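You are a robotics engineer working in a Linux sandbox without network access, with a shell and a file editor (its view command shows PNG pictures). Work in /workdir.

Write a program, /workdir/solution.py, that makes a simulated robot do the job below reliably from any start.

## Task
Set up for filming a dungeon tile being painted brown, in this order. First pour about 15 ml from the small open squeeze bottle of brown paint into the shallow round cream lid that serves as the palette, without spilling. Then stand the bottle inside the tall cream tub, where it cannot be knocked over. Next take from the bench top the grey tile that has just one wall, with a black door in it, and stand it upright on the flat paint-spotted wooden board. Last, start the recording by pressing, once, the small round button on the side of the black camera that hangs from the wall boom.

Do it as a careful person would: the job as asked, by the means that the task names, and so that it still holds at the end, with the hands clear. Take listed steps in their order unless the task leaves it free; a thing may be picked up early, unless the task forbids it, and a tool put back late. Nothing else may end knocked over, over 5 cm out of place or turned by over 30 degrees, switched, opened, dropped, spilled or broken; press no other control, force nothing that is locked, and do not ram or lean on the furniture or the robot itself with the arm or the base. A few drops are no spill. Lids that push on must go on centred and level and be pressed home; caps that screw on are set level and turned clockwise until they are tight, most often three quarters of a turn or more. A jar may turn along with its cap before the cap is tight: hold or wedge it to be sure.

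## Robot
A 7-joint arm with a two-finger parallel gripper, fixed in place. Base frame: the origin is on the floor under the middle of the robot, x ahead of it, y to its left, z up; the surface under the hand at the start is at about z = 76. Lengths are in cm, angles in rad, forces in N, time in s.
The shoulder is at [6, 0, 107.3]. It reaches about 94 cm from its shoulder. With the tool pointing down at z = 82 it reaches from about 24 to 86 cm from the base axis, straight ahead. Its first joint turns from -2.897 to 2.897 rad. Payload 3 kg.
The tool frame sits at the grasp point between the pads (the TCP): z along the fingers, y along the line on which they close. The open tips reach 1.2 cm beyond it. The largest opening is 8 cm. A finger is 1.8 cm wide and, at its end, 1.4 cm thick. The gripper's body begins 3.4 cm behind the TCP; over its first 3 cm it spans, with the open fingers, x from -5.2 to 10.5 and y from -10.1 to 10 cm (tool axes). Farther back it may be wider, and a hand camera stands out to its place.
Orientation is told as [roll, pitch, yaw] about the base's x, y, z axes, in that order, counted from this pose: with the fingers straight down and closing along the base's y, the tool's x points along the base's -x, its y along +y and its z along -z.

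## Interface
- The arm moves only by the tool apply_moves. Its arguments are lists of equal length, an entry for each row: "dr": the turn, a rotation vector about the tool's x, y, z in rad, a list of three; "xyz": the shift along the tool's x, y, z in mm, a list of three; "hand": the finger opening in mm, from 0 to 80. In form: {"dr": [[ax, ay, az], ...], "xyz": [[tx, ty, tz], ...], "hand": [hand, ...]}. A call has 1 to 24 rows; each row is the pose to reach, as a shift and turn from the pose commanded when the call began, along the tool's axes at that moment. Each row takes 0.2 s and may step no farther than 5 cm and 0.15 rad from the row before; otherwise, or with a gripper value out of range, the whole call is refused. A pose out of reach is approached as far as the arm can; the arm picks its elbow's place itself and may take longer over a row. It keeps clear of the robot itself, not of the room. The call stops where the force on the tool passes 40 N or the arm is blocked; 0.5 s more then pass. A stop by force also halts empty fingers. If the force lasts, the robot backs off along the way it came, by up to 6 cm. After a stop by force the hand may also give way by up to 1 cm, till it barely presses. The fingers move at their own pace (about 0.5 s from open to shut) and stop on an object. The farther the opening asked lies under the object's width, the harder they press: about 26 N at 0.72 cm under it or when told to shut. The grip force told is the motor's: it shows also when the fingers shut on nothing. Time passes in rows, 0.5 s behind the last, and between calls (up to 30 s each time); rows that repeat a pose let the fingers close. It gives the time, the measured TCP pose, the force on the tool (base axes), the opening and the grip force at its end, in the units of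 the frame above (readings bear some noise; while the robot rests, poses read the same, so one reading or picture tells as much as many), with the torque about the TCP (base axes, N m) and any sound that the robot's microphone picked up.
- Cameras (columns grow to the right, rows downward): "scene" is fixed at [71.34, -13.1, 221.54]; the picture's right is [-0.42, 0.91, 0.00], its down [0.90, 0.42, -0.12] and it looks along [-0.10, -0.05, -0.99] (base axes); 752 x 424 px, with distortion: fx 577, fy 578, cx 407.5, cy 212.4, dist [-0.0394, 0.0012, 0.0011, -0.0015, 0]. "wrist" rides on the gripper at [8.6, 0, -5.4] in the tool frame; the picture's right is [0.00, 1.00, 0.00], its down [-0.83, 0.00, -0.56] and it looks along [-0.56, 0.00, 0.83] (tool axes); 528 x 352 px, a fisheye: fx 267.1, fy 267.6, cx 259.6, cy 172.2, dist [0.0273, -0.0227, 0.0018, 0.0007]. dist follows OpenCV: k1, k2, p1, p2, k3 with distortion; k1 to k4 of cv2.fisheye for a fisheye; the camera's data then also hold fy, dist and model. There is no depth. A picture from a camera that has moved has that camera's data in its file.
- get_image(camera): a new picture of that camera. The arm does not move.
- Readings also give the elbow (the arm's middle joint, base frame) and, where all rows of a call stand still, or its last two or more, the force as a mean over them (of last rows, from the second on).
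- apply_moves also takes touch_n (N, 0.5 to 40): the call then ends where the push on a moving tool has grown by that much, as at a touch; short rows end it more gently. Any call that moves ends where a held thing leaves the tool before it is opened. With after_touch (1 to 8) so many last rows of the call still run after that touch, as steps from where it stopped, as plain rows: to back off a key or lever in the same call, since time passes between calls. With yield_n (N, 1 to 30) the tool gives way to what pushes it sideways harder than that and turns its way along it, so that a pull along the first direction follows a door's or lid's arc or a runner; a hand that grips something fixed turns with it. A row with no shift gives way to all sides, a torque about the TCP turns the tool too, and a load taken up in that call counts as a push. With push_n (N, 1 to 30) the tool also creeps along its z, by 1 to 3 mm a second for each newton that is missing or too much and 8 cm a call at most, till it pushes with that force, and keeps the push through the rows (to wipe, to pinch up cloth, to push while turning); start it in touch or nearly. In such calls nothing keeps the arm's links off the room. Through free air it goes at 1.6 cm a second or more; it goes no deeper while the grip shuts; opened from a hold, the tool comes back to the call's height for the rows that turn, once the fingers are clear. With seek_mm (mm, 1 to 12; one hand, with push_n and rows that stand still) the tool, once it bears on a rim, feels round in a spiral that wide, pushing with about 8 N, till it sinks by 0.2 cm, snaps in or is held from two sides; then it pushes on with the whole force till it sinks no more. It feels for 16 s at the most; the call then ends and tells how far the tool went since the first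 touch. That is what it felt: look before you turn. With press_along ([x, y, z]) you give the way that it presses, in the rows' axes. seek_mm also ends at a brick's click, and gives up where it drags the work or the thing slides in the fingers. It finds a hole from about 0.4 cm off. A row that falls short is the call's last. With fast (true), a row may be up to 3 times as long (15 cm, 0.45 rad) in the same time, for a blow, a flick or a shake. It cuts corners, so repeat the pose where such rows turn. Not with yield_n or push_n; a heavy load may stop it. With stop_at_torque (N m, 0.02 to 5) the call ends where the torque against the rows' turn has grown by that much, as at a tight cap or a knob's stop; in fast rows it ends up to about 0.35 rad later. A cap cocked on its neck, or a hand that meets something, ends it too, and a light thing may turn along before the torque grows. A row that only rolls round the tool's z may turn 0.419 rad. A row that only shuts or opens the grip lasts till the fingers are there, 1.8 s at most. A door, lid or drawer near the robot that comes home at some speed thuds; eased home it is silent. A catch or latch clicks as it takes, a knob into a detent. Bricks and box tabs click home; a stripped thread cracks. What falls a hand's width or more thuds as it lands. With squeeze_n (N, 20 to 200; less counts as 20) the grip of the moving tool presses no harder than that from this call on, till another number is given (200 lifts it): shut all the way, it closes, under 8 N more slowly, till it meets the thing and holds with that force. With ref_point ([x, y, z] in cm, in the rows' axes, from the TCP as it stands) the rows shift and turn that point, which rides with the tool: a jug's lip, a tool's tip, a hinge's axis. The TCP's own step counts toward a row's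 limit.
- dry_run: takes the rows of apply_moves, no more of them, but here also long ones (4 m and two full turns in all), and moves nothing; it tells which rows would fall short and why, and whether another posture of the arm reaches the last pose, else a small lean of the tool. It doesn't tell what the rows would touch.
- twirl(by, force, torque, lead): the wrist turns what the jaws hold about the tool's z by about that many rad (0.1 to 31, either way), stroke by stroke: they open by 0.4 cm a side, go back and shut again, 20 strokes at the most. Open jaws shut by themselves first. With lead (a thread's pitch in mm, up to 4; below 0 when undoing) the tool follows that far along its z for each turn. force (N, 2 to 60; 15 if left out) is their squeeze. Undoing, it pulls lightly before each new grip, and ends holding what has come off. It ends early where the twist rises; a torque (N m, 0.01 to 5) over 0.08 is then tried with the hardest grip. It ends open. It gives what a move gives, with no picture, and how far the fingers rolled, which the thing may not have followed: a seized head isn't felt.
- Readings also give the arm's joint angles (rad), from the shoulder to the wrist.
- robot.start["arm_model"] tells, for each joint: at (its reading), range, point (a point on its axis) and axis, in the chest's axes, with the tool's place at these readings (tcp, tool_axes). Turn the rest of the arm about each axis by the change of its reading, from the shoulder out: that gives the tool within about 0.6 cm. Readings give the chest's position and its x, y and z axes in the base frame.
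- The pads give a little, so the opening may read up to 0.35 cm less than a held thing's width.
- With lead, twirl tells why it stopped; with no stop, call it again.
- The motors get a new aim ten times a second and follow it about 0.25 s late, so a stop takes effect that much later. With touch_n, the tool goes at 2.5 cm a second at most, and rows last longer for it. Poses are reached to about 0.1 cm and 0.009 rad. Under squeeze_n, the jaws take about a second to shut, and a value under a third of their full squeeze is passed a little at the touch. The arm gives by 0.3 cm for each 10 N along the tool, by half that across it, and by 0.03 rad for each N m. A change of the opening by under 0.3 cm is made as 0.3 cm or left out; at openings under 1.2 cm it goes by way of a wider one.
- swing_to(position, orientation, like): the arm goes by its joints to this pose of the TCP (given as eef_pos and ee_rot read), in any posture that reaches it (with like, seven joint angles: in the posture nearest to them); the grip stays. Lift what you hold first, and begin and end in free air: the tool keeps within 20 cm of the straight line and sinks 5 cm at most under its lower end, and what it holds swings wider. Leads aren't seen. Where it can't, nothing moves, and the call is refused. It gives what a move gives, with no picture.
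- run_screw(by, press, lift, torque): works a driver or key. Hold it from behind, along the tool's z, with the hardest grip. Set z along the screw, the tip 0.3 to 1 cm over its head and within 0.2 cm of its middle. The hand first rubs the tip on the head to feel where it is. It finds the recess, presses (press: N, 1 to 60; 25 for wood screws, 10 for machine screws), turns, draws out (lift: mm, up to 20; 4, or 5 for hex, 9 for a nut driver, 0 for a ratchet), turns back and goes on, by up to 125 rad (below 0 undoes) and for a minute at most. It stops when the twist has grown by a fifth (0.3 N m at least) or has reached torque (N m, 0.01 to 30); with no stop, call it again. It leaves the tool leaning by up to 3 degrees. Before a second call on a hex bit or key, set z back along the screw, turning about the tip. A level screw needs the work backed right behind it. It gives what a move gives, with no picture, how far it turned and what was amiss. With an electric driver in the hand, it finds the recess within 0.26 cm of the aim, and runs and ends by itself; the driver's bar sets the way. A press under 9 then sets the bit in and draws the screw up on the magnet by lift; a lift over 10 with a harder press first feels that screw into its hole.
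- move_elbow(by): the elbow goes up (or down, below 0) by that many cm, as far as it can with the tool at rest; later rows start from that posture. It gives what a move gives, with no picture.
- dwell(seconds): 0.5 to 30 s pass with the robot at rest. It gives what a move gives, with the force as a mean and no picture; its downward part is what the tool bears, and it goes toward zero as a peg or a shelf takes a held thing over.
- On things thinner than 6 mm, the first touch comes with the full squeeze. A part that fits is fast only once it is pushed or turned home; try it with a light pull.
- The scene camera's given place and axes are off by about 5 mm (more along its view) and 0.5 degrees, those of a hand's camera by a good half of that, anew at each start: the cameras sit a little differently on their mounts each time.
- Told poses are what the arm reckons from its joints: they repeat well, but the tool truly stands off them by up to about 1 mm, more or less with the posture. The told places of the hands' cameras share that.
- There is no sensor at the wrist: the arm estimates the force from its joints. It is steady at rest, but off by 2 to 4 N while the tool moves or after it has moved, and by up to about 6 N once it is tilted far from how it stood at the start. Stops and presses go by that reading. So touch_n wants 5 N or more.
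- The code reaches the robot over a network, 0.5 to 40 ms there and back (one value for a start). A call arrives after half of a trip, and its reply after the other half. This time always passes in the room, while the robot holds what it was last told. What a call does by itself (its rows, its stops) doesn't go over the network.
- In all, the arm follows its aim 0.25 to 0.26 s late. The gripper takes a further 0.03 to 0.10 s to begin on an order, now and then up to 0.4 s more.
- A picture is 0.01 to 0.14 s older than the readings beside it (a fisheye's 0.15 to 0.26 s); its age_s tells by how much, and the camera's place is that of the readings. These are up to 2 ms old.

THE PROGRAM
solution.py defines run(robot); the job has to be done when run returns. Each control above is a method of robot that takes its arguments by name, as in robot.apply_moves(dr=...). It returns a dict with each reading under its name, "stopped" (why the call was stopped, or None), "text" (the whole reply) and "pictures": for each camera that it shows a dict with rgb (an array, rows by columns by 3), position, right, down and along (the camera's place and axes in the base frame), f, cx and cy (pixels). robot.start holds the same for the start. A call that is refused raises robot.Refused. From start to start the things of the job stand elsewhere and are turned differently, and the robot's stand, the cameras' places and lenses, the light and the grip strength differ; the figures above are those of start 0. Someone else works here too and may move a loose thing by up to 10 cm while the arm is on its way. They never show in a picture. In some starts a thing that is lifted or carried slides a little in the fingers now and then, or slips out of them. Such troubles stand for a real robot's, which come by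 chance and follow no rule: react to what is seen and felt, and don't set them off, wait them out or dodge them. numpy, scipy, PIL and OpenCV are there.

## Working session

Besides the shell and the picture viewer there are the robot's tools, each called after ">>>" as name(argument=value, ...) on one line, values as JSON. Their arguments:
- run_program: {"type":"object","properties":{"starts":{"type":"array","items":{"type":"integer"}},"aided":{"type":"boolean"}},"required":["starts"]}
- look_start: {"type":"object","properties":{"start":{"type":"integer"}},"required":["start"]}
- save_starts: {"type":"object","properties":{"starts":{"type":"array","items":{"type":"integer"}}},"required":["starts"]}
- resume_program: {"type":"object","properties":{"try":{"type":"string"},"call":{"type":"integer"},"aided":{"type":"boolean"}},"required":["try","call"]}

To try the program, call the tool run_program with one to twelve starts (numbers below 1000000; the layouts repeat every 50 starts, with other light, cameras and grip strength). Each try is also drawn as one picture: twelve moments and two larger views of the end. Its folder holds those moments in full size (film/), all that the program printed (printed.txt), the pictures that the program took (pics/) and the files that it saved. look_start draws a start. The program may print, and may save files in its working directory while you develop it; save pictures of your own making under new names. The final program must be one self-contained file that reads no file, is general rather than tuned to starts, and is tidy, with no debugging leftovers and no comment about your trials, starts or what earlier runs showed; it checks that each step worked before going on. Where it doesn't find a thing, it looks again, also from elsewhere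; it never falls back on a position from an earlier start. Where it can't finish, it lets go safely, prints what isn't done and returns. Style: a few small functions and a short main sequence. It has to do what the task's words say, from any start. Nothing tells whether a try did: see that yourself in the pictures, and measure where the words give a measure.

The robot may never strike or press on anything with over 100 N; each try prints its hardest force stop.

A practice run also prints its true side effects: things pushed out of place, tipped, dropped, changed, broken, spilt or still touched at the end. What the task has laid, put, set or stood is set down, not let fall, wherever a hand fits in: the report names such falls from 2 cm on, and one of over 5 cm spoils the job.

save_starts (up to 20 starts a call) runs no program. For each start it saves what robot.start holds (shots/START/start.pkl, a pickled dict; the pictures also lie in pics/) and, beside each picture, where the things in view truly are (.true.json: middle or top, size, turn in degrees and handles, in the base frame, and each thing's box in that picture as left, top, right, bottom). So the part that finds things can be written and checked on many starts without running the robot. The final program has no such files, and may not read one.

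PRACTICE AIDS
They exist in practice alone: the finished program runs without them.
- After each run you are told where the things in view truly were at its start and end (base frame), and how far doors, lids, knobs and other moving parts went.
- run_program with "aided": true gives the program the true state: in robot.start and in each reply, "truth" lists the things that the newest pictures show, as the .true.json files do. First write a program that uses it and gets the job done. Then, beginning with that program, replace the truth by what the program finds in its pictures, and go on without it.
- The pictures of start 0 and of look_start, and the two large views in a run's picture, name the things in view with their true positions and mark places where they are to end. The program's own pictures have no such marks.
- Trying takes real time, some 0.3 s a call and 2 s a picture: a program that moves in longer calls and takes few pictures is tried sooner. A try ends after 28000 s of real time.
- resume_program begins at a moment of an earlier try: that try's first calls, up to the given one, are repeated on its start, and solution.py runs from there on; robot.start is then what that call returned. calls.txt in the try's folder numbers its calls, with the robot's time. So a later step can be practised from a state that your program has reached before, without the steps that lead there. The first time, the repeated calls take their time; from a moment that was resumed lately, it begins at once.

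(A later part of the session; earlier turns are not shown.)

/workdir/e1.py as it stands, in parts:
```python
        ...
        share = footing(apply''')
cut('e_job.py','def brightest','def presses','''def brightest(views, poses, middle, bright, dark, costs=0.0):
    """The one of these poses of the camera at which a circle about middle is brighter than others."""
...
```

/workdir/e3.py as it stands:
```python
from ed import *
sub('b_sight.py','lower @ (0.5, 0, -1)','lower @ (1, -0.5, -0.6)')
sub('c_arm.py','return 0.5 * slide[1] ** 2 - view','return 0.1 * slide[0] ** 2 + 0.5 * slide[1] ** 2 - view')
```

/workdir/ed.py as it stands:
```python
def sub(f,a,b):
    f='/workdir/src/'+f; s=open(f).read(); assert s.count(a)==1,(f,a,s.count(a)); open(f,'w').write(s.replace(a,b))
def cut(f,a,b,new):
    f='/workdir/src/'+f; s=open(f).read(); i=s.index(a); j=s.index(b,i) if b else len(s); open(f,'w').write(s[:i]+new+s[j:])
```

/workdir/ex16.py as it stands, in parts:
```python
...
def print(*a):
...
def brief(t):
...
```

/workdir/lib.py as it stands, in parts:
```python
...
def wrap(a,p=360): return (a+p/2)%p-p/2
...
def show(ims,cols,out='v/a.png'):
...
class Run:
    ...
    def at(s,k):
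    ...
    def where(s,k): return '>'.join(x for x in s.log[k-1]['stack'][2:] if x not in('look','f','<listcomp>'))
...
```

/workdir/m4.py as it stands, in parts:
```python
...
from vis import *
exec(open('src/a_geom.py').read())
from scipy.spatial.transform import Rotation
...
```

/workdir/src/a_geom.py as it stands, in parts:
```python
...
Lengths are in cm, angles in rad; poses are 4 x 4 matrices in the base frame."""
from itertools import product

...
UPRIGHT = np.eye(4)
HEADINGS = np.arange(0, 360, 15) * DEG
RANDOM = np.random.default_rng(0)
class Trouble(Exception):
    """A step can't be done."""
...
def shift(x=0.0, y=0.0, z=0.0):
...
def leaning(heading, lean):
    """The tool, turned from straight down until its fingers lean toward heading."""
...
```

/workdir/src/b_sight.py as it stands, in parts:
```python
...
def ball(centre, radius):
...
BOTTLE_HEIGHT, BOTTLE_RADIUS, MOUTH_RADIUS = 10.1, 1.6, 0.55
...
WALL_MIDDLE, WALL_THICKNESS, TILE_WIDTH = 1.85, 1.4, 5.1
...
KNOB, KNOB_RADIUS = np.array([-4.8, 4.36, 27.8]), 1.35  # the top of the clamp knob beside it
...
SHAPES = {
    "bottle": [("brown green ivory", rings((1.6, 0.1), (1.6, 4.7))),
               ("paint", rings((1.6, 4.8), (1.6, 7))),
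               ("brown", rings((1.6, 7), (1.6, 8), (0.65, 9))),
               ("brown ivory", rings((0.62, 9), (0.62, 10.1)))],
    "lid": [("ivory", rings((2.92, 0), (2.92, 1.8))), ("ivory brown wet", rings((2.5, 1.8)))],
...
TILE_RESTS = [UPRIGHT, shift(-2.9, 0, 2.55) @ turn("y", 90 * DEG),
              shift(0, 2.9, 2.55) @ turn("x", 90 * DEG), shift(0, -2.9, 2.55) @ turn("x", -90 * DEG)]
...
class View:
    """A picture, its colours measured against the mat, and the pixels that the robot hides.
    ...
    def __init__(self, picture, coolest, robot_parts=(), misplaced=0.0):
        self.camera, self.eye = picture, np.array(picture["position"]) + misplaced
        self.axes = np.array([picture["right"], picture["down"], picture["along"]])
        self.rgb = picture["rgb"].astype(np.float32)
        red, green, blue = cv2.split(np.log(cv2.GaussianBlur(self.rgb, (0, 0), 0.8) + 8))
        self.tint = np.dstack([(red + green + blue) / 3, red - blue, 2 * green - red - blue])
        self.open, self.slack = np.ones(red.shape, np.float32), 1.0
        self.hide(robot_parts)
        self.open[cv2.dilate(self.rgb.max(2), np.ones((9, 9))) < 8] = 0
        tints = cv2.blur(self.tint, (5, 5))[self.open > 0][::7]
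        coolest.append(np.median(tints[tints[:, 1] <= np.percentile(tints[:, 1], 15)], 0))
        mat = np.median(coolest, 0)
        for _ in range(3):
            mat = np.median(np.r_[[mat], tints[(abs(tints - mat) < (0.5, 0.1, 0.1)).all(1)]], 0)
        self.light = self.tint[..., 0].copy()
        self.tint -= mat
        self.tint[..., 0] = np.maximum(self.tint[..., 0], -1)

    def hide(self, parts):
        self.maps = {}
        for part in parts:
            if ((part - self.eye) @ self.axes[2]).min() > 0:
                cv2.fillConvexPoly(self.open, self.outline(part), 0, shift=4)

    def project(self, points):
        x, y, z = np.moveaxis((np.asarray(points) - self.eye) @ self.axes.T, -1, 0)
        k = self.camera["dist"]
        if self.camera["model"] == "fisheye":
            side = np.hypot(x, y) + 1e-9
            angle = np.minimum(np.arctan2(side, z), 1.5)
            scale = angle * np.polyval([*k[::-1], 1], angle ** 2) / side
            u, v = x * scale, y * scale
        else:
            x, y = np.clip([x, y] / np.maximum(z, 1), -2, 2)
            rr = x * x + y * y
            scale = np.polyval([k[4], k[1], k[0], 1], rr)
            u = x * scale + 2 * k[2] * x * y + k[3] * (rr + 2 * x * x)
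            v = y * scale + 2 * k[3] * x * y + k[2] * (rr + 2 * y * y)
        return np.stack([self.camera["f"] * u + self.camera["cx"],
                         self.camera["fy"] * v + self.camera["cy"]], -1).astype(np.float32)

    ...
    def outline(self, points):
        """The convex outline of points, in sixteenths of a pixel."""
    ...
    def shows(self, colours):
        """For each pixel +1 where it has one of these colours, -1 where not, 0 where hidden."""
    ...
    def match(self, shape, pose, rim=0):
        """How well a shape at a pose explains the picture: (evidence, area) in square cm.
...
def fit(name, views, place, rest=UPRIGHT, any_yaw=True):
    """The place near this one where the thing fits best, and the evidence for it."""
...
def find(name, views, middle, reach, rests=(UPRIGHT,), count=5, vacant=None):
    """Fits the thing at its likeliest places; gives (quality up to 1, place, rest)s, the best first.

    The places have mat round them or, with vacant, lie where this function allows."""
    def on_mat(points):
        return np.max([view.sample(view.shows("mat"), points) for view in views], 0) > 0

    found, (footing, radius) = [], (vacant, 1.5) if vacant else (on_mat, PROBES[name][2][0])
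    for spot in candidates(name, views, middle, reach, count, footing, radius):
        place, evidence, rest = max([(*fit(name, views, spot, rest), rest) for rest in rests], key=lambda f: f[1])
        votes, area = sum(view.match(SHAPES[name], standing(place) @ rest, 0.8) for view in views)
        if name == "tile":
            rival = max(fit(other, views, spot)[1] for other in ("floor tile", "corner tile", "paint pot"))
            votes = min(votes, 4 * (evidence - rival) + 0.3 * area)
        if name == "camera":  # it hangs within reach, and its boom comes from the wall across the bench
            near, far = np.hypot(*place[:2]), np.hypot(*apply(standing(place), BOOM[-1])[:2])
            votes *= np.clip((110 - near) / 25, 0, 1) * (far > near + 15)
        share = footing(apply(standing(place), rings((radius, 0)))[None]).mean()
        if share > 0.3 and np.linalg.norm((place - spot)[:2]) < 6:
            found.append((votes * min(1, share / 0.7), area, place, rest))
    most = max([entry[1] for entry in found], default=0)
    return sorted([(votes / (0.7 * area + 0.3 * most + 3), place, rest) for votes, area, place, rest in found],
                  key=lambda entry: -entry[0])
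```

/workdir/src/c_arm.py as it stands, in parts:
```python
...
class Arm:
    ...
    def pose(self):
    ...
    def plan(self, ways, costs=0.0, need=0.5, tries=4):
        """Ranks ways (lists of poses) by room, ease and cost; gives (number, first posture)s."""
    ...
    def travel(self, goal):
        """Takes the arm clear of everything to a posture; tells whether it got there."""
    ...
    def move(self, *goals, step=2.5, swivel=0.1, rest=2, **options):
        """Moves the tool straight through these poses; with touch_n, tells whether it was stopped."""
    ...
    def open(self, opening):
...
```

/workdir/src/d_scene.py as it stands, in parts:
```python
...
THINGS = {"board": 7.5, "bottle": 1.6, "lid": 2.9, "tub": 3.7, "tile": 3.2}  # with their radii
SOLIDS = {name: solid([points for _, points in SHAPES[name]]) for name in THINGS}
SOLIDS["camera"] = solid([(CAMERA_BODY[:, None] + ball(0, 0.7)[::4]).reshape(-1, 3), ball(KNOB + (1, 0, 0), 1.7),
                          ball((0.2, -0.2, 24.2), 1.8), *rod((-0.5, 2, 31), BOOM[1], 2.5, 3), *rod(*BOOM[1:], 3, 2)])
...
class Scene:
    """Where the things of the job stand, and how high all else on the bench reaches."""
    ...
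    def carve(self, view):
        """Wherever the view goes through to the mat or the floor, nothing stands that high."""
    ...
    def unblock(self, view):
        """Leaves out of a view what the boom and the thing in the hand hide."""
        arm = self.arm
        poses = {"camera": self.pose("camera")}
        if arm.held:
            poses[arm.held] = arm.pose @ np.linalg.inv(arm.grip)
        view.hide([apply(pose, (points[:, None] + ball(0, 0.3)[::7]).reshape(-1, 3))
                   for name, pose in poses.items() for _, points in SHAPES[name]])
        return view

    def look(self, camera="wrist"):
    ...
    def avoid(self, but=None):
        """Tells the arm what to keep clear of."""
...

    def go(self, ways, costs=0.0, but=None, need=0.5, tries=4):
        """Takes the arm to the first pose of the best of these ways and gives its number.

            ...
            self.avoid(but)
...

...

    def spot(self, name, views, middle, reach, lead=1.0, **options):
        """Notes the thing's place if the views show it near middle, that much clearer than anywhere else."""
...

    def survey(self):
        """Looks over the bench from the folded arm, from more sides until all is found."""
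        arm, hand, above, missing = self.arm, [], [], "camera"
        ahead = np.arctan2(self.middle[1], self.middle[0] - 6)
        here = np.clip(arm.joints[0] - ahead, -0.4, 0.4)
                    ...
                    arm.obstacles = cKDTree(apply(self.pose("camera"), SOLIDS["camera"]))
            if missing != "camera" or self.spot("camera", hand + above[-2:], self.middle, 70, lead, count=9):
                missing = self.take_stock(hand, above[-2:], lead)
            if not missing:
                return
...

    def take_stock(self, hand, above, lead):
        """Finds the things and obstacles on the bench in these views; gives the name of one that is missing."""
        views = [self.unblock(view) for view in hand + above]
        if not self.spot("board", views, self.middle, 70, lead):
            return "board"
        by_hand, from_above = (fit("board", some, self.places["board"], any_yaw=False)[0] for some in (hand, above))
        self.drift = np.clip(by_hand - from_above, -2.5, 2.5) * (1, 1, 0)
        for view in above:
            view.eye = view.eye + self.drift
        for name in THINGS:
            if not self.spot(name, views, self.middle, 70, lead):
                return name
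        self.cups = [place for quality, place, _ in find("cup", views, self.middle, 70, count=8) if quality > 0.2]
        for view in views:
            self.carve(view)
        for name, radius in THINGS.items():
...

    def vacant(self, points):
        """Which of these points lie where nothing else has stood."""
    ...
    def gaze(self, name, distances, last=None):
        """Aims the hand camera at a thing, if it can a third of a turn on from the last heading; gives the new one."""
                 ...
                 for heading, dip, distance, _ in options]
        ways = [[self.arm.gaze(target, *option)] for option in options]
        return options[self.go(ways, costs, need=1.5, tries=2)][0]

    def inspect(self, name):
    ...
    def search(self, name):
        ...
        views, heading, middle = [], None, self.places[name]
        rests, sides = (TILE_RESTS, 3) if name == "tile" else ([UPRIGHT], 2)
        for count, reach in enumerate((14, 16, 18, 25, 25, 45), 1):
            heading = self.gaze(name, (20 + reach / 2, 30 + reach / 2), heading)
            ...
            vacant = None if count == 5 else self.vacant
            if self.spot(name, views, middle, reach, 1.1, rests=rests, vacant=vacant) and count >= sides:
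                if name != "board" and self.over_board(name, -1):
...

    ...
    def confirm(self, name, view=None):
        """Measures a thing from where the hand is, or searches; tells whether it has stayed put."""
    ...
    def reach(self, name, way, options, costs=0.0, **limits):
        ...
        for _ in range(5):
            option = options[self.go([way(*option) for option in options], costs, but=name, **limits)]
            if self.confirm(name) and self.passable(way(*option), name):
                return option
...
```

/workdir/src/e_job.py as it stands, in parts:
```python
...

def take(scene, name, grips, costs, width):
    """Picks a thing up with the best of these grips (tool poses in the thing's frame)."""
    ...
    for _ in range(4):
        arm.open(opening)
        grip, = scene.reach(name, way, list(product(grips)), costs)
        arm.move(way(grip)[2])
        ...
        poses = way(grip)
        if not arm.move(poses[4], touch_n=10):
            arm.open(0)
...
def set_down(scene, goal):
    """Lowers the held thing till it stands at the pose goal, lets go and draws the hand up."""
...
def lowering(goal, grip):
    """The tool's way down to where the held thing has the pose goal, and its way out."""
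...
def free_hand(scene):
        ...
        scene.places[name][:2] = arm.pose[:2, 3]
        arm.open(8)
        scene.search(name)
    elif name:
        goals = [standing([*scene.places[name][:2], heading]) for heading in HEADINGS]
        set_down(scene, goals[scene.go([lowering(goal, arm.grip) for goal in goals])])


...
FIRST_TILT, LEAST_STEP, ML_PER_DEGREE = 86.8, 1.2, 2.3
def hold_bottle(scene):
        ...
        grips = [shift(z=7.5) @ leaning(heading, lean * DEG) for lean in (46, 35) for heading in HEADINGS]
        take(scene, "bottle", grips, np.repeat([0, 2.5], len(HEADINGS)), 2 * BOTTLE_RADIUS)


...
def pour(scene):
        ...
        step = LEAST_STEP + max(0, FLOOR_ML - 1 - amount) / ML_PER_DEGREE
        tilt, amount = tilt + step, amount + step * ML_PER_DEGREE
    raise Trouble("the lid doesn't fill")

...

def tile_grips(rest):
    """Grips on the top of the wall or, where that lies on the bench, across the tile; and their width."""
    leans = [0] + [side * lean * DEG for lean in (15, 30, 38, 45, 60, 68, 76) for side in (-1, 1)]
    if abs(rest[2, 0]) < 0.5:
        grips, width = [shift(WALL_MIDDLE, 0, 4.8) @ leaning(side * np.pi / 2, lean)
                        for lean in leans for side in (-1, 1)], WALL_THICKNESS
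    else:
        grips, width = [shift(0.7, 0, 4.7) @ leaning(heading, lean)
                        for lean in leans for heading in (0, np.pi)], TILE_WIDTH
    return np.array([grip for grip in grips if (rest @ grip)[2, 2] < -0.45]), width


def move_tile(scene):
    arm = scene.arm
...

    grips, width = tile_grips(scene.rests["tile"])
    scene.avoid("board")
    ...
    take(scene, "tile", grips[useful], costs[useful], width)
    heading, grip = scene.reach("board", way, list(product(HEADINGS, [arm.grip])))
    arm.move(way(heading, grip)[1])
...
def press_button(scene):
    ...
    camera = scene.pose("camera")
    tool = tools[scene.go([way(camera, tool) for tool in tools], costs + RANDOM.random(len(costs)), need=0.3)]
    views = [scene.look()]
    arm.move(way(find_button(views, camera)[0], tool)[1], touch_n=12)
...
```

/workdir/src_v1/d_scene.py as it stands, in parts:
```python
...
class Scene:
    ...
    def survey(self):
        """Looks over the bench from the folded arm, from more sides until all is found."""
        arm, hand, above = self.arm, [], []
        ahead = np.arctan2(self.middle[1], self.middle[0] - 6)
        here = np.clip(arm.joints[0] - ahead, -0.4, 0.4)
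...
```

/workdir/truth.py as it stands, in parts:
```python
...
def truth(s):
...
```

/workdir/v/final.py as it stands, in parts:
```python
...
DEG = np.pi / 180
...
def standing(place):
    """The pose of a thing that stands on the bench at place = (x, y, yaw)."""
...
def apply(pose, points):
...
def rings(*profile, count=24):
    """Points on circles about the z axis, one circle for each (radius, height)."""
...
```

View /workdir/v/a.png

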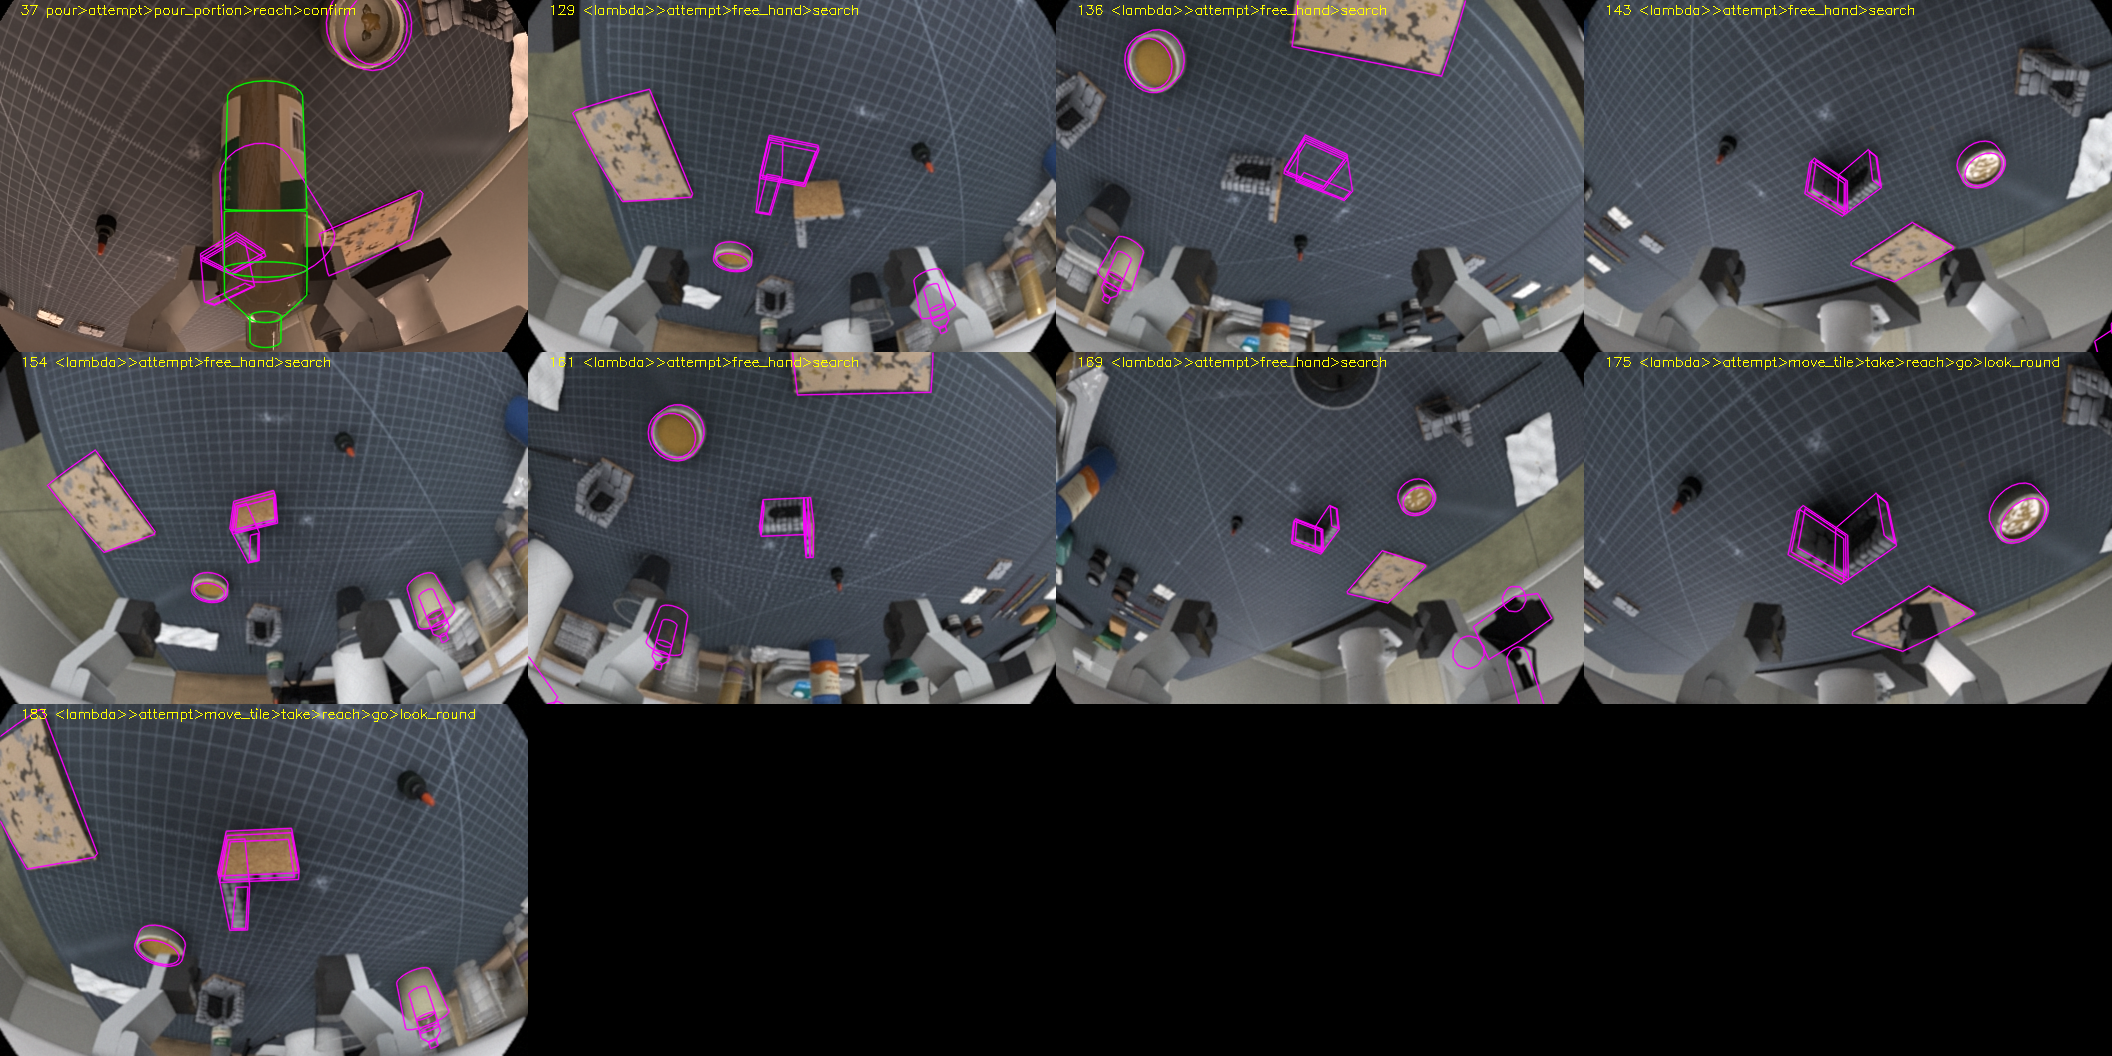

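```bash
cd /workdir && export OMP_NUM_THREADS=1 OPENBLAS_NUM_THREADS=1 && cat t93.py; cat > t107.py <<'E'
from lib import *
import lib
note=brief=lib.note=lib.brief=lambda *a:None
F=list({g[14:]:g for g in sorted(g for a in sys.argv[1:] for g in glob.glob(f'runs/{a}*'))}.values())
E=[]
for f in F:
    r=Run(f[5:])
    if 'click' not in open(f+'/printed.txt').read(): continue
    ks=[k for k in r.pics if r.where(k)=='survey']; V=[r.at(k) for k in ks]; T=r.log[-1]['places']['camera']; P=r.log[ks[-1]]['places']; p=P['camera']
    hand,above=V[::2],V[1::2][-2:]
    h=fit('camera',hand,p,any_yaw=False)[0]
    a,b=(fit('board',s,P['board'],any_yaw=False)[0] for s in (hand,above))
    for v in above: v.eye=v.eye+(a-b)*(1,1,0)
    d=fit('camera',hand+above,p,any_yaw=False)[0]
    K=lambda q:np.linalg.norm(apply(standing(q),KNOB)-apply(standing(T),KNOB))
    E.append([K(p),K(h),K(d),np.linalg.norm((a-b)[:2]),*(np.linalg.inv(standing(T))@standing(d))[:2,3],wrap((d[2]-T[2])/DEG)])
E=np.array(E); np.set_printoptions(linewidth=200,suppress=True); print(E.T.round(1)); print(E.mean(0).round(2),E.std(0).round(2))
E
(python3 t93.py 065_start521 > o1.txt 2>&1 &  python3 t107.py 056 059 060 063 064 065; wait); cat o1.txt
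```

```text
from lib import *
note=brief=lambda *a:None
def episodes(r):
    out=[];cur=[]
    for k in r.pics:
        if r.where(k).endswith('search'): cur.append(k)
        elif cur: out.append(cur); cur=[]
    return out+([cur] if cur else [])
for f in sorted(g for a in sys.argv[1:] for g in glob.glob(f'runs/{a}*')):
    if not os.path.exists(f+'/log.pkl'): continue
    r=Run(f[5:])
    for ks in episodes(r):
        if 'move_tile' not in r.where(ks[0]) and not ('free_hand' in r.where(ks[0]) and 'pour' not in r.where(ks[0]) and 'stow' not in r.where(ks[0])) and 'drop' not in r.where(ks[0]): continue
        V=[];t=None
        for k in ks[:6]: V.append(r.scene.unblock(r.at(k))); t=r.truth.get('tile',t)
        mid=r.log[ks[0]-1]['places']['tile']; s=f"{f[5:]} {ks[0]} true {t['centre']} t{t['tilt']}"
        for n in range(4,len(V)+1,2):
            F=find('tile',V[:n],mid,16,rests=TILE_RESTS,vacant=r.scene.vacant)
            if not F: s+=' | none'; continue
            q,p,rest=F[0]; c=apply(standing(p)@rest,(0,0,2.9)); spot=c*(1,1,0)
            ev=[fit('tile',V[:n],spot,x)[1] for x in TILE_RESTS]
            s+=f" | q{q:.2f} err {np.linalg.norm((c-t['centre'])[:2]):.1f} ev {np.round(ev).astype(int).tolist()}"+(f' next {F[1][0]:.2f}' if len(F)>1 else '')
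        print(s,flush=True)
[[ 0.4  0.7  0.1  0.3  0.8  0.6  0.2  0.6  0.5  0.2  2.   0.5  0.9  0.2  0.3  0.5  0.4  0.3  1.4  0.8  0.4  0.5  0.9  0.4  0.6  0.6  0.4  0.6  0.7  0.3  0.5  0.5  0.9  1.6  0.3  0.4  0.8  0.3]
 [ 0.6  0.8  0.8  1.   0.8  0.3  0.4  1.   0.4  0.5  0.5  0.4  0.2  0.2  1.2  0.3  1.1  0.8  0.3  0.2  0.5  0.5  1.2  0.3  0.5  0.4  1.1  1.2  1.   0.2  0.2  0.5  0.9  1.2  0.7  0.3  0.9  0.1]
 [ 0.5  0.1  0.3  0.5  0.4  0.9  0.2  0.2  0.6  0.4  0.2  0.1  0.2  0.5  0.4  0.4  0.3  0.2  0.8  0.2  0.4  0.3  0.9  0.4  0.6  0.3  0.6  0.5  0.5  0.6  0.3  0.5  0.6  0.6  0.1  0.2  0.3  0.4]
 [ 0.4  0.8  2.2  0.8  1.1  1.7  0.4  0.6  1.   0.9  1.9  0.5  1.6  0.8  0.1  1.4  0.7  0.2  0.8  0.9  1.   1.3  2.   1.2  1.   1.4  0.1  1.3  0.2  0.7  0.7  0.6  1.1  2.2  0.3  0.9  1.1  0.9]
 [ 0.3  0.   0.3  0.8 -0.1 -0.5  0.2 -0.1  0.3  0.4  0.2 -0.1  0.1  0.5  0.2 -0.2  0.3  0.4  0.6  0.2  0.5  0.1  0.7  0.7  0.2 -0.   0.   0.4  0.1 -0.2  0.2  0.4 -0.  -0.1 -0.1 -0.   0.1  0.2]
 [ 0.4  0.   0.6  0.7 -0.3  0.2  0.   0.1 -0.3  0.3  0.4  0.   0.5  0.2 -0.2 -0.3 -0.1  0.2 -0.4  0.2  0.6  0.  -0.6  0.6  0.5  0.2 -0.6 -0.3  0.4 -0.2 -0.2  0.7 -0.3 -0.6 -0.1  0.3  0.3  0.6]
 [ 0.   0.   3.4  5.   1.   5.   0.   1.   4.   1.   4.7  0.   3.9  0.   2.   0.   0.   3.   0.   1.   3.6 -1.4 -0.4  5.  -0.4 -0.9  0.   1.   0.   2.9  1.   3.   2.9  0.   0.   2.   0.   2. ]]
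[0.59 0.61 0.41 0.97 0.19 0.1  1.45] [0.38 0.33 0.2  0.54 0.28 0.37 1.84]
065_start521 129 true [51.2, -25.4, 78.5] t90 | q0.31 err 0.2 ev [-31, 24, -5, 33] | q0.31 err 0.2 ev [-30, 28, -4, 45]
```

```bash
cd /workdir && export OMP_NUM_THREADS=1 OPENBLAS_NUM_THREADS=1 && cat > t108.py <<'E'
from lib import *
note=brief=lambda *a:None
r=Run(sys.argv[1]); ks=[k for k in r.pics if r.where(k).endswith('search') and k>int(sys.argv[2])][:12]
V=[r.scene.unblock(r.at(k)) for k in ks]; mid=r.log[ks[0]-1]['places']['tile']; print(mid)
for c,reach in enumerate((14,16,18,25,25,45),1):
    F=find('tile',V[:2*c],mid,reach,rests=TILE_RESTS,vacant=None if c==5 else r.scene.vacant)
    print(c,[(round(float(q),2),p[:2].round().tolist()) for q,p,_ in F])
q,p,rest=find('tile',V[:4],mid,16,rests=TILE_RESTS,vacant=r.scene.vacant)[0]
print([(v.match(SHAPES['tile'],standing(p)@rest,0.8).round().tolist()) for v in V]); print([fit(o,V,p)[1] for o in ('floor tile','corner tile','paint pot')],sum(v.match(SHAPES['tile'],standing(p)@rest) for v in V))
E
python3 t108.py 065_start521 120
```

```text
[ 46.26       -20.2          3.16339204]
1 [(0.14, [51.0, -25.0])]
2 [(0.31, [51.0, -25.0])]
3 [(0.31, [51.0, -25.0])]
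4 [(0.11, [51.0, -25.0])]
5 [(0.12, [51.0, -25.0])]
6 []
[[12.0, 29.0], [3.0, 23.0], [15.0, 29.0], [2.0, 23.0], [11.0, 35.0], [0.0, 0.0], [13.0, 30.0], [3.0, 23.0], [14.0, 27.0], [2.0, 23.0], [6.0, 34.0], [2.0, 23.0]]
[np.float32(-108.26272), np.float32(-60.038338), np.float32(53.5665)] [ 86.31595 298.36996]
```

```bash
cd /workdir && export OMP_NUM_THREADS=1 OPENBLAS_NUM_THREADS=1 && cat > t109.py <<'E'
from lib import *
note=brief=lambda *a:None
r=Run(sys.argv[1]); ks=[k for k in r.pics if r.where(k).endswith('search') and k>int(sys.argv[2])][:12]
sv=[k for k in r.pics if r.where(k)=='survey']; SV=[r.at(k) for k in sv]; sc=Scene(r.arm); r.arm.held=None
sc.spot('camera',SV,sc.middle,70,count=9); sc.take_stock(SV[::2],SV[1::2][-2:],1); print(sc.drift)
for k in r.pics:
    if sv[-1]<k<ks[0]: sc.carve(r.at(k))
V=[]; mid=r.log[ks[0]-1]['places']['tile']; ims=[]
for c,reach in enumerate((14,16,18,25,25,45),1):
    for k in ks[2*c-2:2*c]:
        v=r.at(k)
        if v.camera['model']!='fisheye': v.eye=v.eye+sc.drift
        sc.carve(v); V.append(r.scene.unblock(v))
    F=find('tile',V,mid,reach,rests=TILE_RESTS,vacant=None if c==5 else sc.vacant)
    print(c,[(round(float(q),2),p.round(1).tolist(),x[2,:3].round().tolist()) for q,p,x in F],end=' ')
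    if F:
        q,p,rest=F[0]; print([int(fit(o,V,p)[1]) for o in ('floor tile','corner tile','paint pot')],sum(v.match(SHAPES['tile'],standing(p)@rest) for v in V).round(),sc.vacant(apply(standing(p),rings((1.5,0)))).mean())
        if c==3: P=(p,rest)
for v in V[:6]:
    u,w=v.project([*P[0][:2],78]).round().astype(int); h=40 if v.camera['model']=='fisheye' else 25
    for im in (v.camera['rgb'].copy(), np.dstack([(v.shows('grey black')*127+128).astype(np.uint8)]*3)):
        im=cv2.resize(np.pad(im,((h,h),(h,h),(0,0)))[w:w+2*h,u:u+2*h],(240,240),interpolation=cv2.INTER_CUBIC); ims.append(im)
show(ims,6)
E
python3 t109.py 065_start521 120
```

```text
[-0.7  0.1  0. ]
1 [(0.11, [50.8, -25.2, 5.0], [-1.0, 0.0, 0.0])] [-27, -30, -9] [ 9. 62.] 1.0
2 [(0.4, [51.1, -25.2, 3.5], [0.0, -1.0, 0.0])] [-34, -32, 4] [ 43. 103.] 1.0
3 [(0.12, [50.5, -25.4, 5.0], [-1.0, 0.0, 0.0])] [-50, -23, 21] [ 28. 168.] 1.0
4 [(0.1, [50.5, -25.4, 5.0], [-1.0, 0.0, 0.0])] [-76, -48, 23] [ 34. 234.] 1.0
5 [(0.11, [50.6, -25.4, 5.0], [-1.0, 0.0, 0.0])] [-81, -49, 35] [ 44. 301.] 1.0
6 [] 
```

View /workdir/v/a.png

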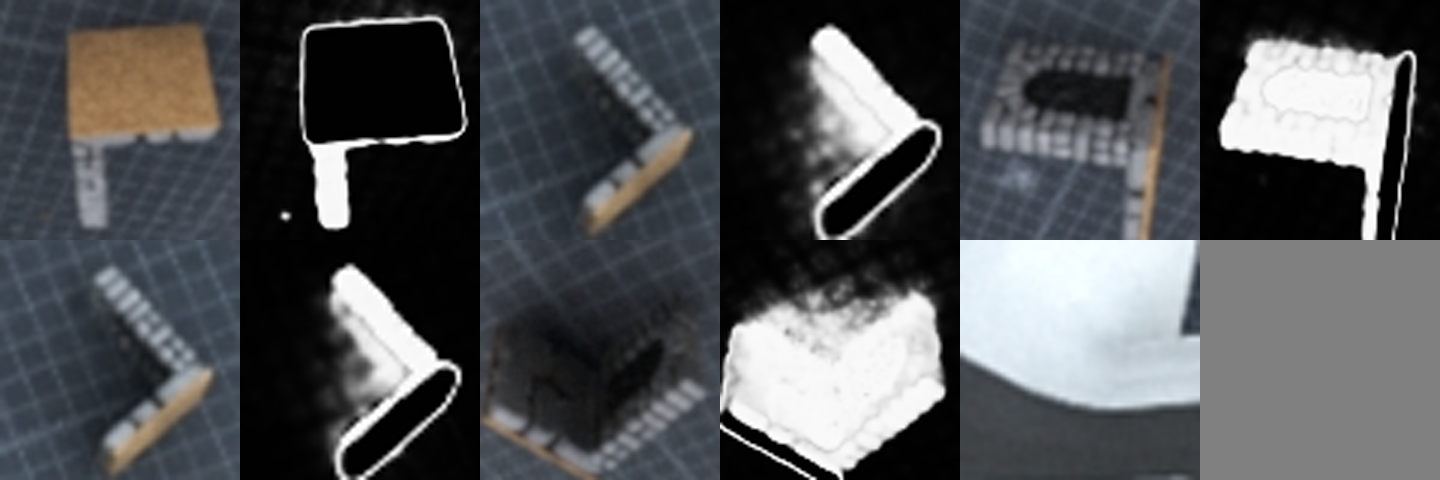

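```bash
cd /workdir && export OMP_NUM_THREADS=1 OPENBLAS_NUM_THREADS=1 && cat > /tmp/e.py <<'E'
from ed import *
sub('b_sight.py','''        place, evidence, rest = max([(*fit(name, views, spot, rest), rest) for rest in rests], key=lambda f: f[1])
''','''        place = spot
        for _ in rests[:2]:  # rests are told apart only from close to the true place
            place, evidence, rest = max([(*fit(name, views, place, rest), rest) for rest in rests], key=lambda f: f[1])
''')
sub('b_sight.py','''            rival = max(fit(other, views, spot)[1] for other in ("floor tile", "corner tile", "paint pot"))
''','''            rival = max(fit(other, views, spot)[1] for other in ("floor tile", "corner tile", "paint pot"))
''')
E
PYTHONPATH=. python3 /tmp/e.py; cat > t110.py <<'E'
from lib import *
import lib
note=brief=lambda *a:None
def episodes(r):
    out=[];cur=[]
    for k in r.pics:
        if r.where(k).endswith('search'): cur.append(k)
        elif cur: out.append(cur); cur=[]
    return out+([cur] if cur else [])
if sys.argv[1]=='dark':
    _f=View.facing
    View.facing=lambda s,shape,pose:[(c+' black' if c=='grey' and pose[2,2]<0.5 else c,p) for c,p in _f(s,shape,pose)]
for f in sorted(g for a in sys.argv[2:] for g in glob.glob(f'runs/{a}*')):
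    if not os.path.exists(f+'/log.pkl') or 'tile' not in open(f+'/printed.txt').read(): continue
    r=Run(f[5:])
    for ks in episodes(r)[:3]:
        if '<lambda>' not in r.where(ks[0]): continue
        V=[];t=None
        for k in ks[:8]: V.append(r.scene.unblock(r.at(k))); t=r.truth.get('tile',t)
        mid=r.log[ks[0]-1]['places']['tile']; s=f"{f[5:8]} {f[14:]} t{t['tilt']}"
        for n in range(min(6,len(V)),len(V)+1,2):
            F=find('tile',V[:n],mid,18,rests=TILE_RESTS,vacant=r.scene.vacant)
            if not F: s+=' | none'; continue
            q,p,rest=F[0]; c=apply(standing(p)@rest,(0,0,2.9)); ev=sorted(int(fit('tile',V[:n],p,x)[1]) for x in TILE_RESTS)
            s+=f" | n{n//2} q{q:.2f} e{np.linalg.norm((c-t['centre'])[:2]):.1f} r{[x is rest for x in TILE_RESTS].index(True)} {ev[-1]}/{ev[-2]}"+(f' next {F[1][0]:.2f}' if len(F)>1 else '')
        print(s,flush=True)
E
time (python3 t110.py plain 055 056 059 060 064 065 > o1.txt 2>&1 & python3 t110.py dark 055 056 059 060 064 065 > o2.txt 2>&1; wait); paste -d'#' o1.txt o2.txt
```

```text
055 21 t0 | n2 q0.45 e0.2 r0 50/27#055 21 t0 | n2 q0.45 e0.2 r0 50/43
055 22 t0 | n2 q0.63 e0.1 r0 67/46#055 22 t0 | n2 q0.63 e0.1 r0 67/53
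056 402 t0 | n2 q0.36 e0.2 r0 52/48#056 402 t0 | n2 q0.40 e0.9 r1 58/52
059 410 t0 | n2 q0.64 e0.4 r0 46/26#059 410 t0 | n2 q0.64 e0.4 r0 46/38
059 411 t0 | n2 q0.65 e0.2 r0 75/62#059 411 t0 | n2 q0.65 e0.2 r0 75/74
060 422 t90 | n3 q0.36 e0.7 r1 69/35#060 422 t90 | n3 q0.37 e0.7 r1 70/36
060 424 t0 | n2 q0.62 e0.4 r0 57/48#060 424 t0 | n2 q0.62 e0.4 r0 57/53
060 425 t90 | n3 q0.45 e0.6 r1 79/30#060 425 t90 | n3 q0.46 e0.6 r1 80/32
060 427 t90 | n2 q0.44 e0.3 r1 54/26#060 427 t90 | n2 q0.46 e0.3 r1 56/28
060 427 t90 | n3 q0.27 e0.3 r3 36/-5 | n4 q0.23 e0.3 r3 48/-12#060 427 t90 | n3 q0.28 e0.3 r3 38/0 | n4 q0.25 e0.3 r3 51/-3
064 413 t0 | n3 q0.56 e0.3 r0 88/56#064 413 t0 | n3 q0.56 e0.3 r0 88/62
064 420 t0 | n3 q0.66 e0.5 r0 107/78 next -0.02#064 420 t0 | n3 q0.66 e0.5 r0 107/82 next -0.02
064 420 t0 | n3 q0.66 e0.5 r0 108/79#064 420 t0 | n3 q0.66 e0.5 r0 108/91
064 425 t90 | n3 q0.47 e0.5 r1 67/25#064 425 t90 | n3 q0.49 e0.5 r1 71/30
064 434 t0 | n3 q0.60 e0.5 r0 95/81#064 434 t0 | n3 q0.60 e0.5 r0 95/90
065 521 t90 | n3 q0.31 e0.2 r3 45/28 | n4 q0.31 e0.2 r3 60/35#065 521 t90 | n3 q0.42 e0.2 r3 60/42 | n4 q0.40 e0.2 r3 79/53
real	2m42.412s
user	5m12.834s
sys	0m3.303s
```

```bash
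cd /workdir && export OMP_NUM_THREADS=1 OPENBLAS_NUM_THREADS=1 && cp -r src src_v2 && cat > /tmp/e.py <<'E'
from ed import *
sub('a_geom.py','from itertools import product','from copy import copy\nfrom itertools import product')
sub('b_sight.py','''        self.open, self.slack = np.ones(red.shape, np.float32), 1.0
        self.hide(robot_parts)
        self.open[cv2.dilate(self.rgb.max(2), np.ones((9, 9))) < 8] = 0
''','''        self.open, self.maps, self.slack = np.float32(cv2.dilate(self.rgb.max(2), np.ones((9, 9))) >= 8), {}, 1.0
        self.open = self.without(robot_parts).open
''')
cut('b_sight.py','    def hide(self, parts):','    def project(self','''    def without(self, parts):
        """This view less the pixels that these convex parts hide."""
        view = copy(self)
        view.open, view.maps = self.open.copy(), {}
        for part in parts:
            if ((part - self.eye) @ self.axes[2]).min() > 0:
                cv2.fillConvexPoly(view.open, self.outline(part), 0, shift=4)
        return view

''')
sub('d_scene.py','''        view.hide([apply(pose, (points[:, None] + ball(0, 0.3)[::7]).reshape(-1, 3))
                   for name, pose in poses.items() for _, points in SHAPES[name]])
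        return view
''','''        return view.without([apply(pose, (points[:, None] + ball(0, 0.3)[::7]).reshape(-1, 3))
                             for name, pose in poses.items() for _, points in SHAPES[name]])
''')
sub('d_scene.py','ball(KNOB + (1, 0, 0), 1.7)','ball(KNOB + (1, 0, 0), 1.9)')
cut('d_scene.py','    def go(self, ways','    def spot(self','''    def go(self, way, options, costs=0.0, but=None, need=0.5, tries=4):
        """Takes the arm to the first pose of the best way(*option) and gives that option.

        The ways themselves may come close to the thing named in but."""
        for count, less in enumerate((-self.arm.wariness, 0, 0.5, 1)):
            if count == 1 and but:
                self.look_round(but)
            self.avoid(but)
            ranked = self.arm.plan([way(*option) for option in options], costs, need - less, tries * (3 if count else 1))
            self.avoid()
            for number, joints in ranked[:8]:
                if self.arm.travel(joints):
                    return options[number]
            brief("tight")
        raise Trouble("no clear way for the arm")

    def look_round(self, name):
        """Looks at a thing from two sides, as what stands round it seems higher from afar than it is."""
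        heading = None
        for _ in range(2):
            heading = self.gaze(name, (21, 26, 32), heading)
            view = self.look()
        self.confirm(name, view)

''')
sub('d_scene.py','''        arm, hand, above, missing = self.arm, [], [], "camera"
''','''        arm, hand, above = self.arm, [], []
''')
sub('d_scene.py','''            if missing != "camera" or self.spot("camera", hand + above[-2:], self.middle, 70, lead, count=9):
                missing = self.take_stock(hand, above[-2:], lead)
''','''            missing = self.take_stock(hand, above[-2:], lead)
''')
cut('d_scene.py','    def take_stock(self','        for name in THINGS:\n            if not self.spot','''    def take_stock(self, hand, above, lead):
        """Finds all things and obstacles in these views; gives the name of a thing that is missing."""
        if not self.spot("camera", hand + above, self.middle, 70, lead, count=9):
            return "camera"
        views = [self.unblock(view) for view in hand + above]
        if not self.spot("board", views, self.middle, 70, lead):
            return "board"
        by_hand, from_above = (fit("board", some, self.places["board"], any_yaw=False)[0]
                               for some in (views[:len(hand)], views[len(hand):]))
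        self.drift = np.clip(by_hand - from_above, -2.5, 2.5) * (1, 1, 0)  # the overhead camera's error
        for view in above:
            view.eye = view.eye + self.drift
        self.places["camera"] = fit("camera", hand + above, self.places["camera"], any_yaw=False)[0]
        views = [self.unblock(view) for view in hand + above]
''')
sub('d_scene.py','''        ways = [[self.arm.gaze(target, *option)] for option in options]
        return options[self.go(ways, costs, need=1.5, tries=2)][0]
''','''        return self.go(lambda *option: [self.arm.gaze(target, *option)], options, costs, need=1.5, tries=2)[0]
''')
sub('d_scene.py','''        rests, sides = (TILE_RESTS, 3) if name == "tile" else ([UPRIGHT], 2)
''','''        rests, sides, lead = (TILE_RESTS, 3, 0.85) if name == "tile" else ([UPRIGHT], 2, 1.1)
''')
sub('d_scene.py','middle, reach, 1.1, rests=rests','middle, reach, lead, rests=rests')
sub('d_scene.py','''            option = options[self.go([way(*option) for option in options], costs, but=name, **limits)]
''','''            option = self.go(way, options, costs, but=name, **limits)
''')
cut('e_job.py','def take(scene','        if not arm.move(poses[4]','''def take(scene, name, grips, costs):
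    """Picks a thing up with the best of these grips: (the tool's pose in the thing's frame, the width there)."""
    arm = scene.arm

    def way(grip, _=None):
        tool = scene.pose(name) @ grip
        return [tool @ shift(z=-back) for back in (11, 8, 5, 2.5, 0)] + [shift(z=up) @ tool for up in (3, 6)]

    arm.open(8)
    for _ in range(4):
        grip, width = scene.reach(name, way, grips, costs)
        arm.move(way(grip)[2])
        if not scene.confirm(name):
            continue
        poses = way(grip)
''')
sub('e_job.py','            arm.open(opening)\n','            arm.open(8)\n')
sub('e_job.py','''        goals = [standing([*scene.places[name][:2], heading]) for heading in HEADINGS]
        set_down(scene, goals[scene.go([lowering(goal, arm.grip) for goal in goals])])
''','''        options = [(standing([*scene.places[name][:2], heading]), arm.grip) for heading in HEADINGS]
        set_down(scene, scene.go(lowering, options)[0])
''')
sub('e_job.py','''        take(scene, "bottle", grips, np.repeat([0, 2.5], len(HEADINGS)), 2 * BOTTLE_RADIUS)
''','''        take(scene, "bottle", list(product(grips, [2 * BOTTLE_RADIUS])), np.repeat([0, 2.5], len(HEADINGS)))
''')
sub('e_job.py','''        tilt, amount = tilt + step, amount + step * ML_PER_DEGREE
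''','''        tilt, amount = tilt + step, amount + 0.6 * step * ML_PER_DEGREE  # a cautious guess at the next reading
''')
cut('e_job.py','def tile_grips(rest)','def move_tile','''def tile_grips(rest):
    """Grips from above on the top of the wall, by its faces or by its ends; and the widths there."""
    leans = [0] + [side * lean * DEG for lean in (15, 30, 38, 45, 60, 68, 76) for side in (-1, 1)]
    by_ends = shift(0.7, 0, 4.7) if abs(rest[2, 0]) > 0.5 else shift(WALL_MIDDLE, 0, 4.7)
    kinds = [(shift(WALL_MIDDLE, 0, 4.8), np.pi / 2, WALL_THICKNESS), (by_ends, 0, TILE_WIDTH)]
    grips = [(point @ leaning(heading + side, lean), width)
             for point, heading, width in kinds for side in (0, np.pi) for lean in leans]
    return [(grip, width) for grip, width in grips if (rest @ grip)[2, 2] < -0.45]


''')
cut('e_job.py','    grips, width = tile_grips','    heading, grip = scene.reach("board"','''    grips = tile_grips(scene.rests["tile"])
    scene.avoid("board")
    choices = np.array([len(arm.plan([way(heading, grip) for heading in HEADINGS], need=0)) for grip, _ in grips])
    costs = np.array([1.5 * np.arccos(-grip[2, 2]) + 0.5 * width for grip, width in grips]) + 3 * (choices < 6)
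    useful = np.flatnonzero(choices >= min(1, choices.max()))
    take(scene, "tile", [grips[k] for k in useful], costs[useful])
''')
sub('e_job.py','''    tool = tools[scene.go([way(camera, tool) for tool in tools], costs + RANDOM.random(len(costs)), need=0.3)]
''','''    _, tool = scene.go(way, list(product([camera], tools)), costs + RANDOM.random(len(costs)), need=0.3)
''')
E
PYTHONPATH=. python3 /tmp/e.py; grep -n "hide\|scene.go\|self.go" src/*.py dev_*.py ex16.py ex11.py; cat ex16.py dev_restore.py; sh mk.sh dev_log.py
```

```text
src/b_sight.py:38:# Each thing is a list of convex parts (colours, points); later parts hide earlier ones.
src/b_sight.py:87:    """A picture, its colours measured against the mat, and the pixels that the robot hides.
src/b_sight.py:109:        """This view less the pixels that these convex parts hide."""
src/d_scene.py:46:        """Leaves out of a view what the boom and the thing in the hand hide."""
src/d_scene.py:164:        return self.go(lambda *option: [self.arm.gaze(target, *option)], options, costs, need=1.5, tries=2)[0]
src/d_scene.py:225:            option = self.go(way, options, costs, but=name, **limits)
src/e_job.py:70:        set_down(scene, scene.go(lowering, options)[0])
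src/e_job.py:315:    _, tool = scene.go(way, list(product([camera], tools)), costs + RANDOM.random(len(costs)), need=0.3)
dev_dump.py:8:    o=options[scene.go([way(*o) for o in options],tries=2)]
ex16.py:19:            scene.go([[standing([*p[:2],h])@shift(z=z)@tilt@arm.grip] for h in HEADINGS],rng.random(24)*2)
ex11.py:12:    o=options[scene.go([way(*o) for o in options])]

import pickle,glob
def _run(robot):
    t=robot.start['time_s']; p=robot.start.get('eef_pos')
    C=[(abs(e['now']['time_s']-t)+np.abs(np.subtract(e['now']['eef_pos'],p)).sum(),f,k+1) for f in open('/workdir/which.txt').read().split() for k,e in enumerate(pickle.load(open('/workdir/runs/'+f+'/log.pkl','rb'))[1]) if e['call']=='get_image']
    _,folder,call=min(C)
    arm,scene=restore(robot,folder,int(call)); rng=np.random.default_rng(int(t))
    home=scene.places['tile'].copy(); reach=scene.reach; state={'drop':True}
    def true():
        T=[t for c in ('wrist','scene') for t in robot.r.get_image(camera=c)['truth'] if t['name']=='single doorway tile']
        return f"true {T[0]['centre']} t{T[0]['tilt']}" if T else 'unseen'
    def hook(name,*a,**k):
        if name=='board' and state['drop']:
            state['drop']=False
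            for _ in range(200):
                p=home+(scene.places['board']-home)*rng.uniform(0,0.8)+rng.normal(size=3)*3
                if scene.vacant(apply(standing(p),rings((5,0),(2,0)))).all() and all(np.linalg.norm((p-scene.places[n])[:2])>THINGS[n]+5 for n in ('lid','tub','board')): break
            tilt=turn('y',rng.uniform(-0.1,0.7))@turn('x',rng.uniform(-0.6,0.6)); z=rng.uniform(6,12)
            scene.go([[standing([*p[:2],h])@shift(z=z)@tilt@arm.grip] for h in HEADINGS],rng.random(24)*2)
            arm.now=robot.apply_moves(dr=[[0,0,0]]*3,xyz=[[0,0,0]]*3,hand=[80]*3); arm.now=robot.apply_moves(dr=[[0,0,0]]*3,xyz=[[0,0,0]]*3,hand=[0]*3)
            brief('DROP '+true()); arm.check()
        return reach(name,*a,**k)
    scene.reach=hook
    for i in range(4):
        state['drop']=True
        try: attempt(move_tile,scene)
        except Trouble as e: brief(f'FAILED {e}'); break
        brief('=> '+true())
print0=print
def print(*a):
    if not str(a[0]).startswith('Trying again, as the tile slipped'): print0(*a)
_b=brief
def brief(t):
    if not t.startswith(('MOVED single','SOUND','SLID')): _b(t)

import pickle
def restore(robot,folder,call):
    st,log,extra=pickle.load(open('/workdir/runs/'+folder+'/log.pkl','rb'))
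    now=robot.start; robot.start=st; arm=Arm(robot); scene=Scene(arm); e=log[call-1]
    arm.now=now if 'eef_pos' in now else e['now']
    scene.heights,scene.cups=extra; scene.places={n:np.array(p) for n,p in e['places'].items()}; arm.held,arm.grip=e['held'],e['grip']
    scene.rests=e.get('rests') or {n:UPRIGHT for n in e['places']}; arm.width=arm.now['finger_gap']
    if e.get('more'): arm.width,arm.first_grip,arm.label,_=e['more']
    arm.opening=0 if arm.held else arm.now['finger_gap']
    return arm,scene
1386 solution.py
```

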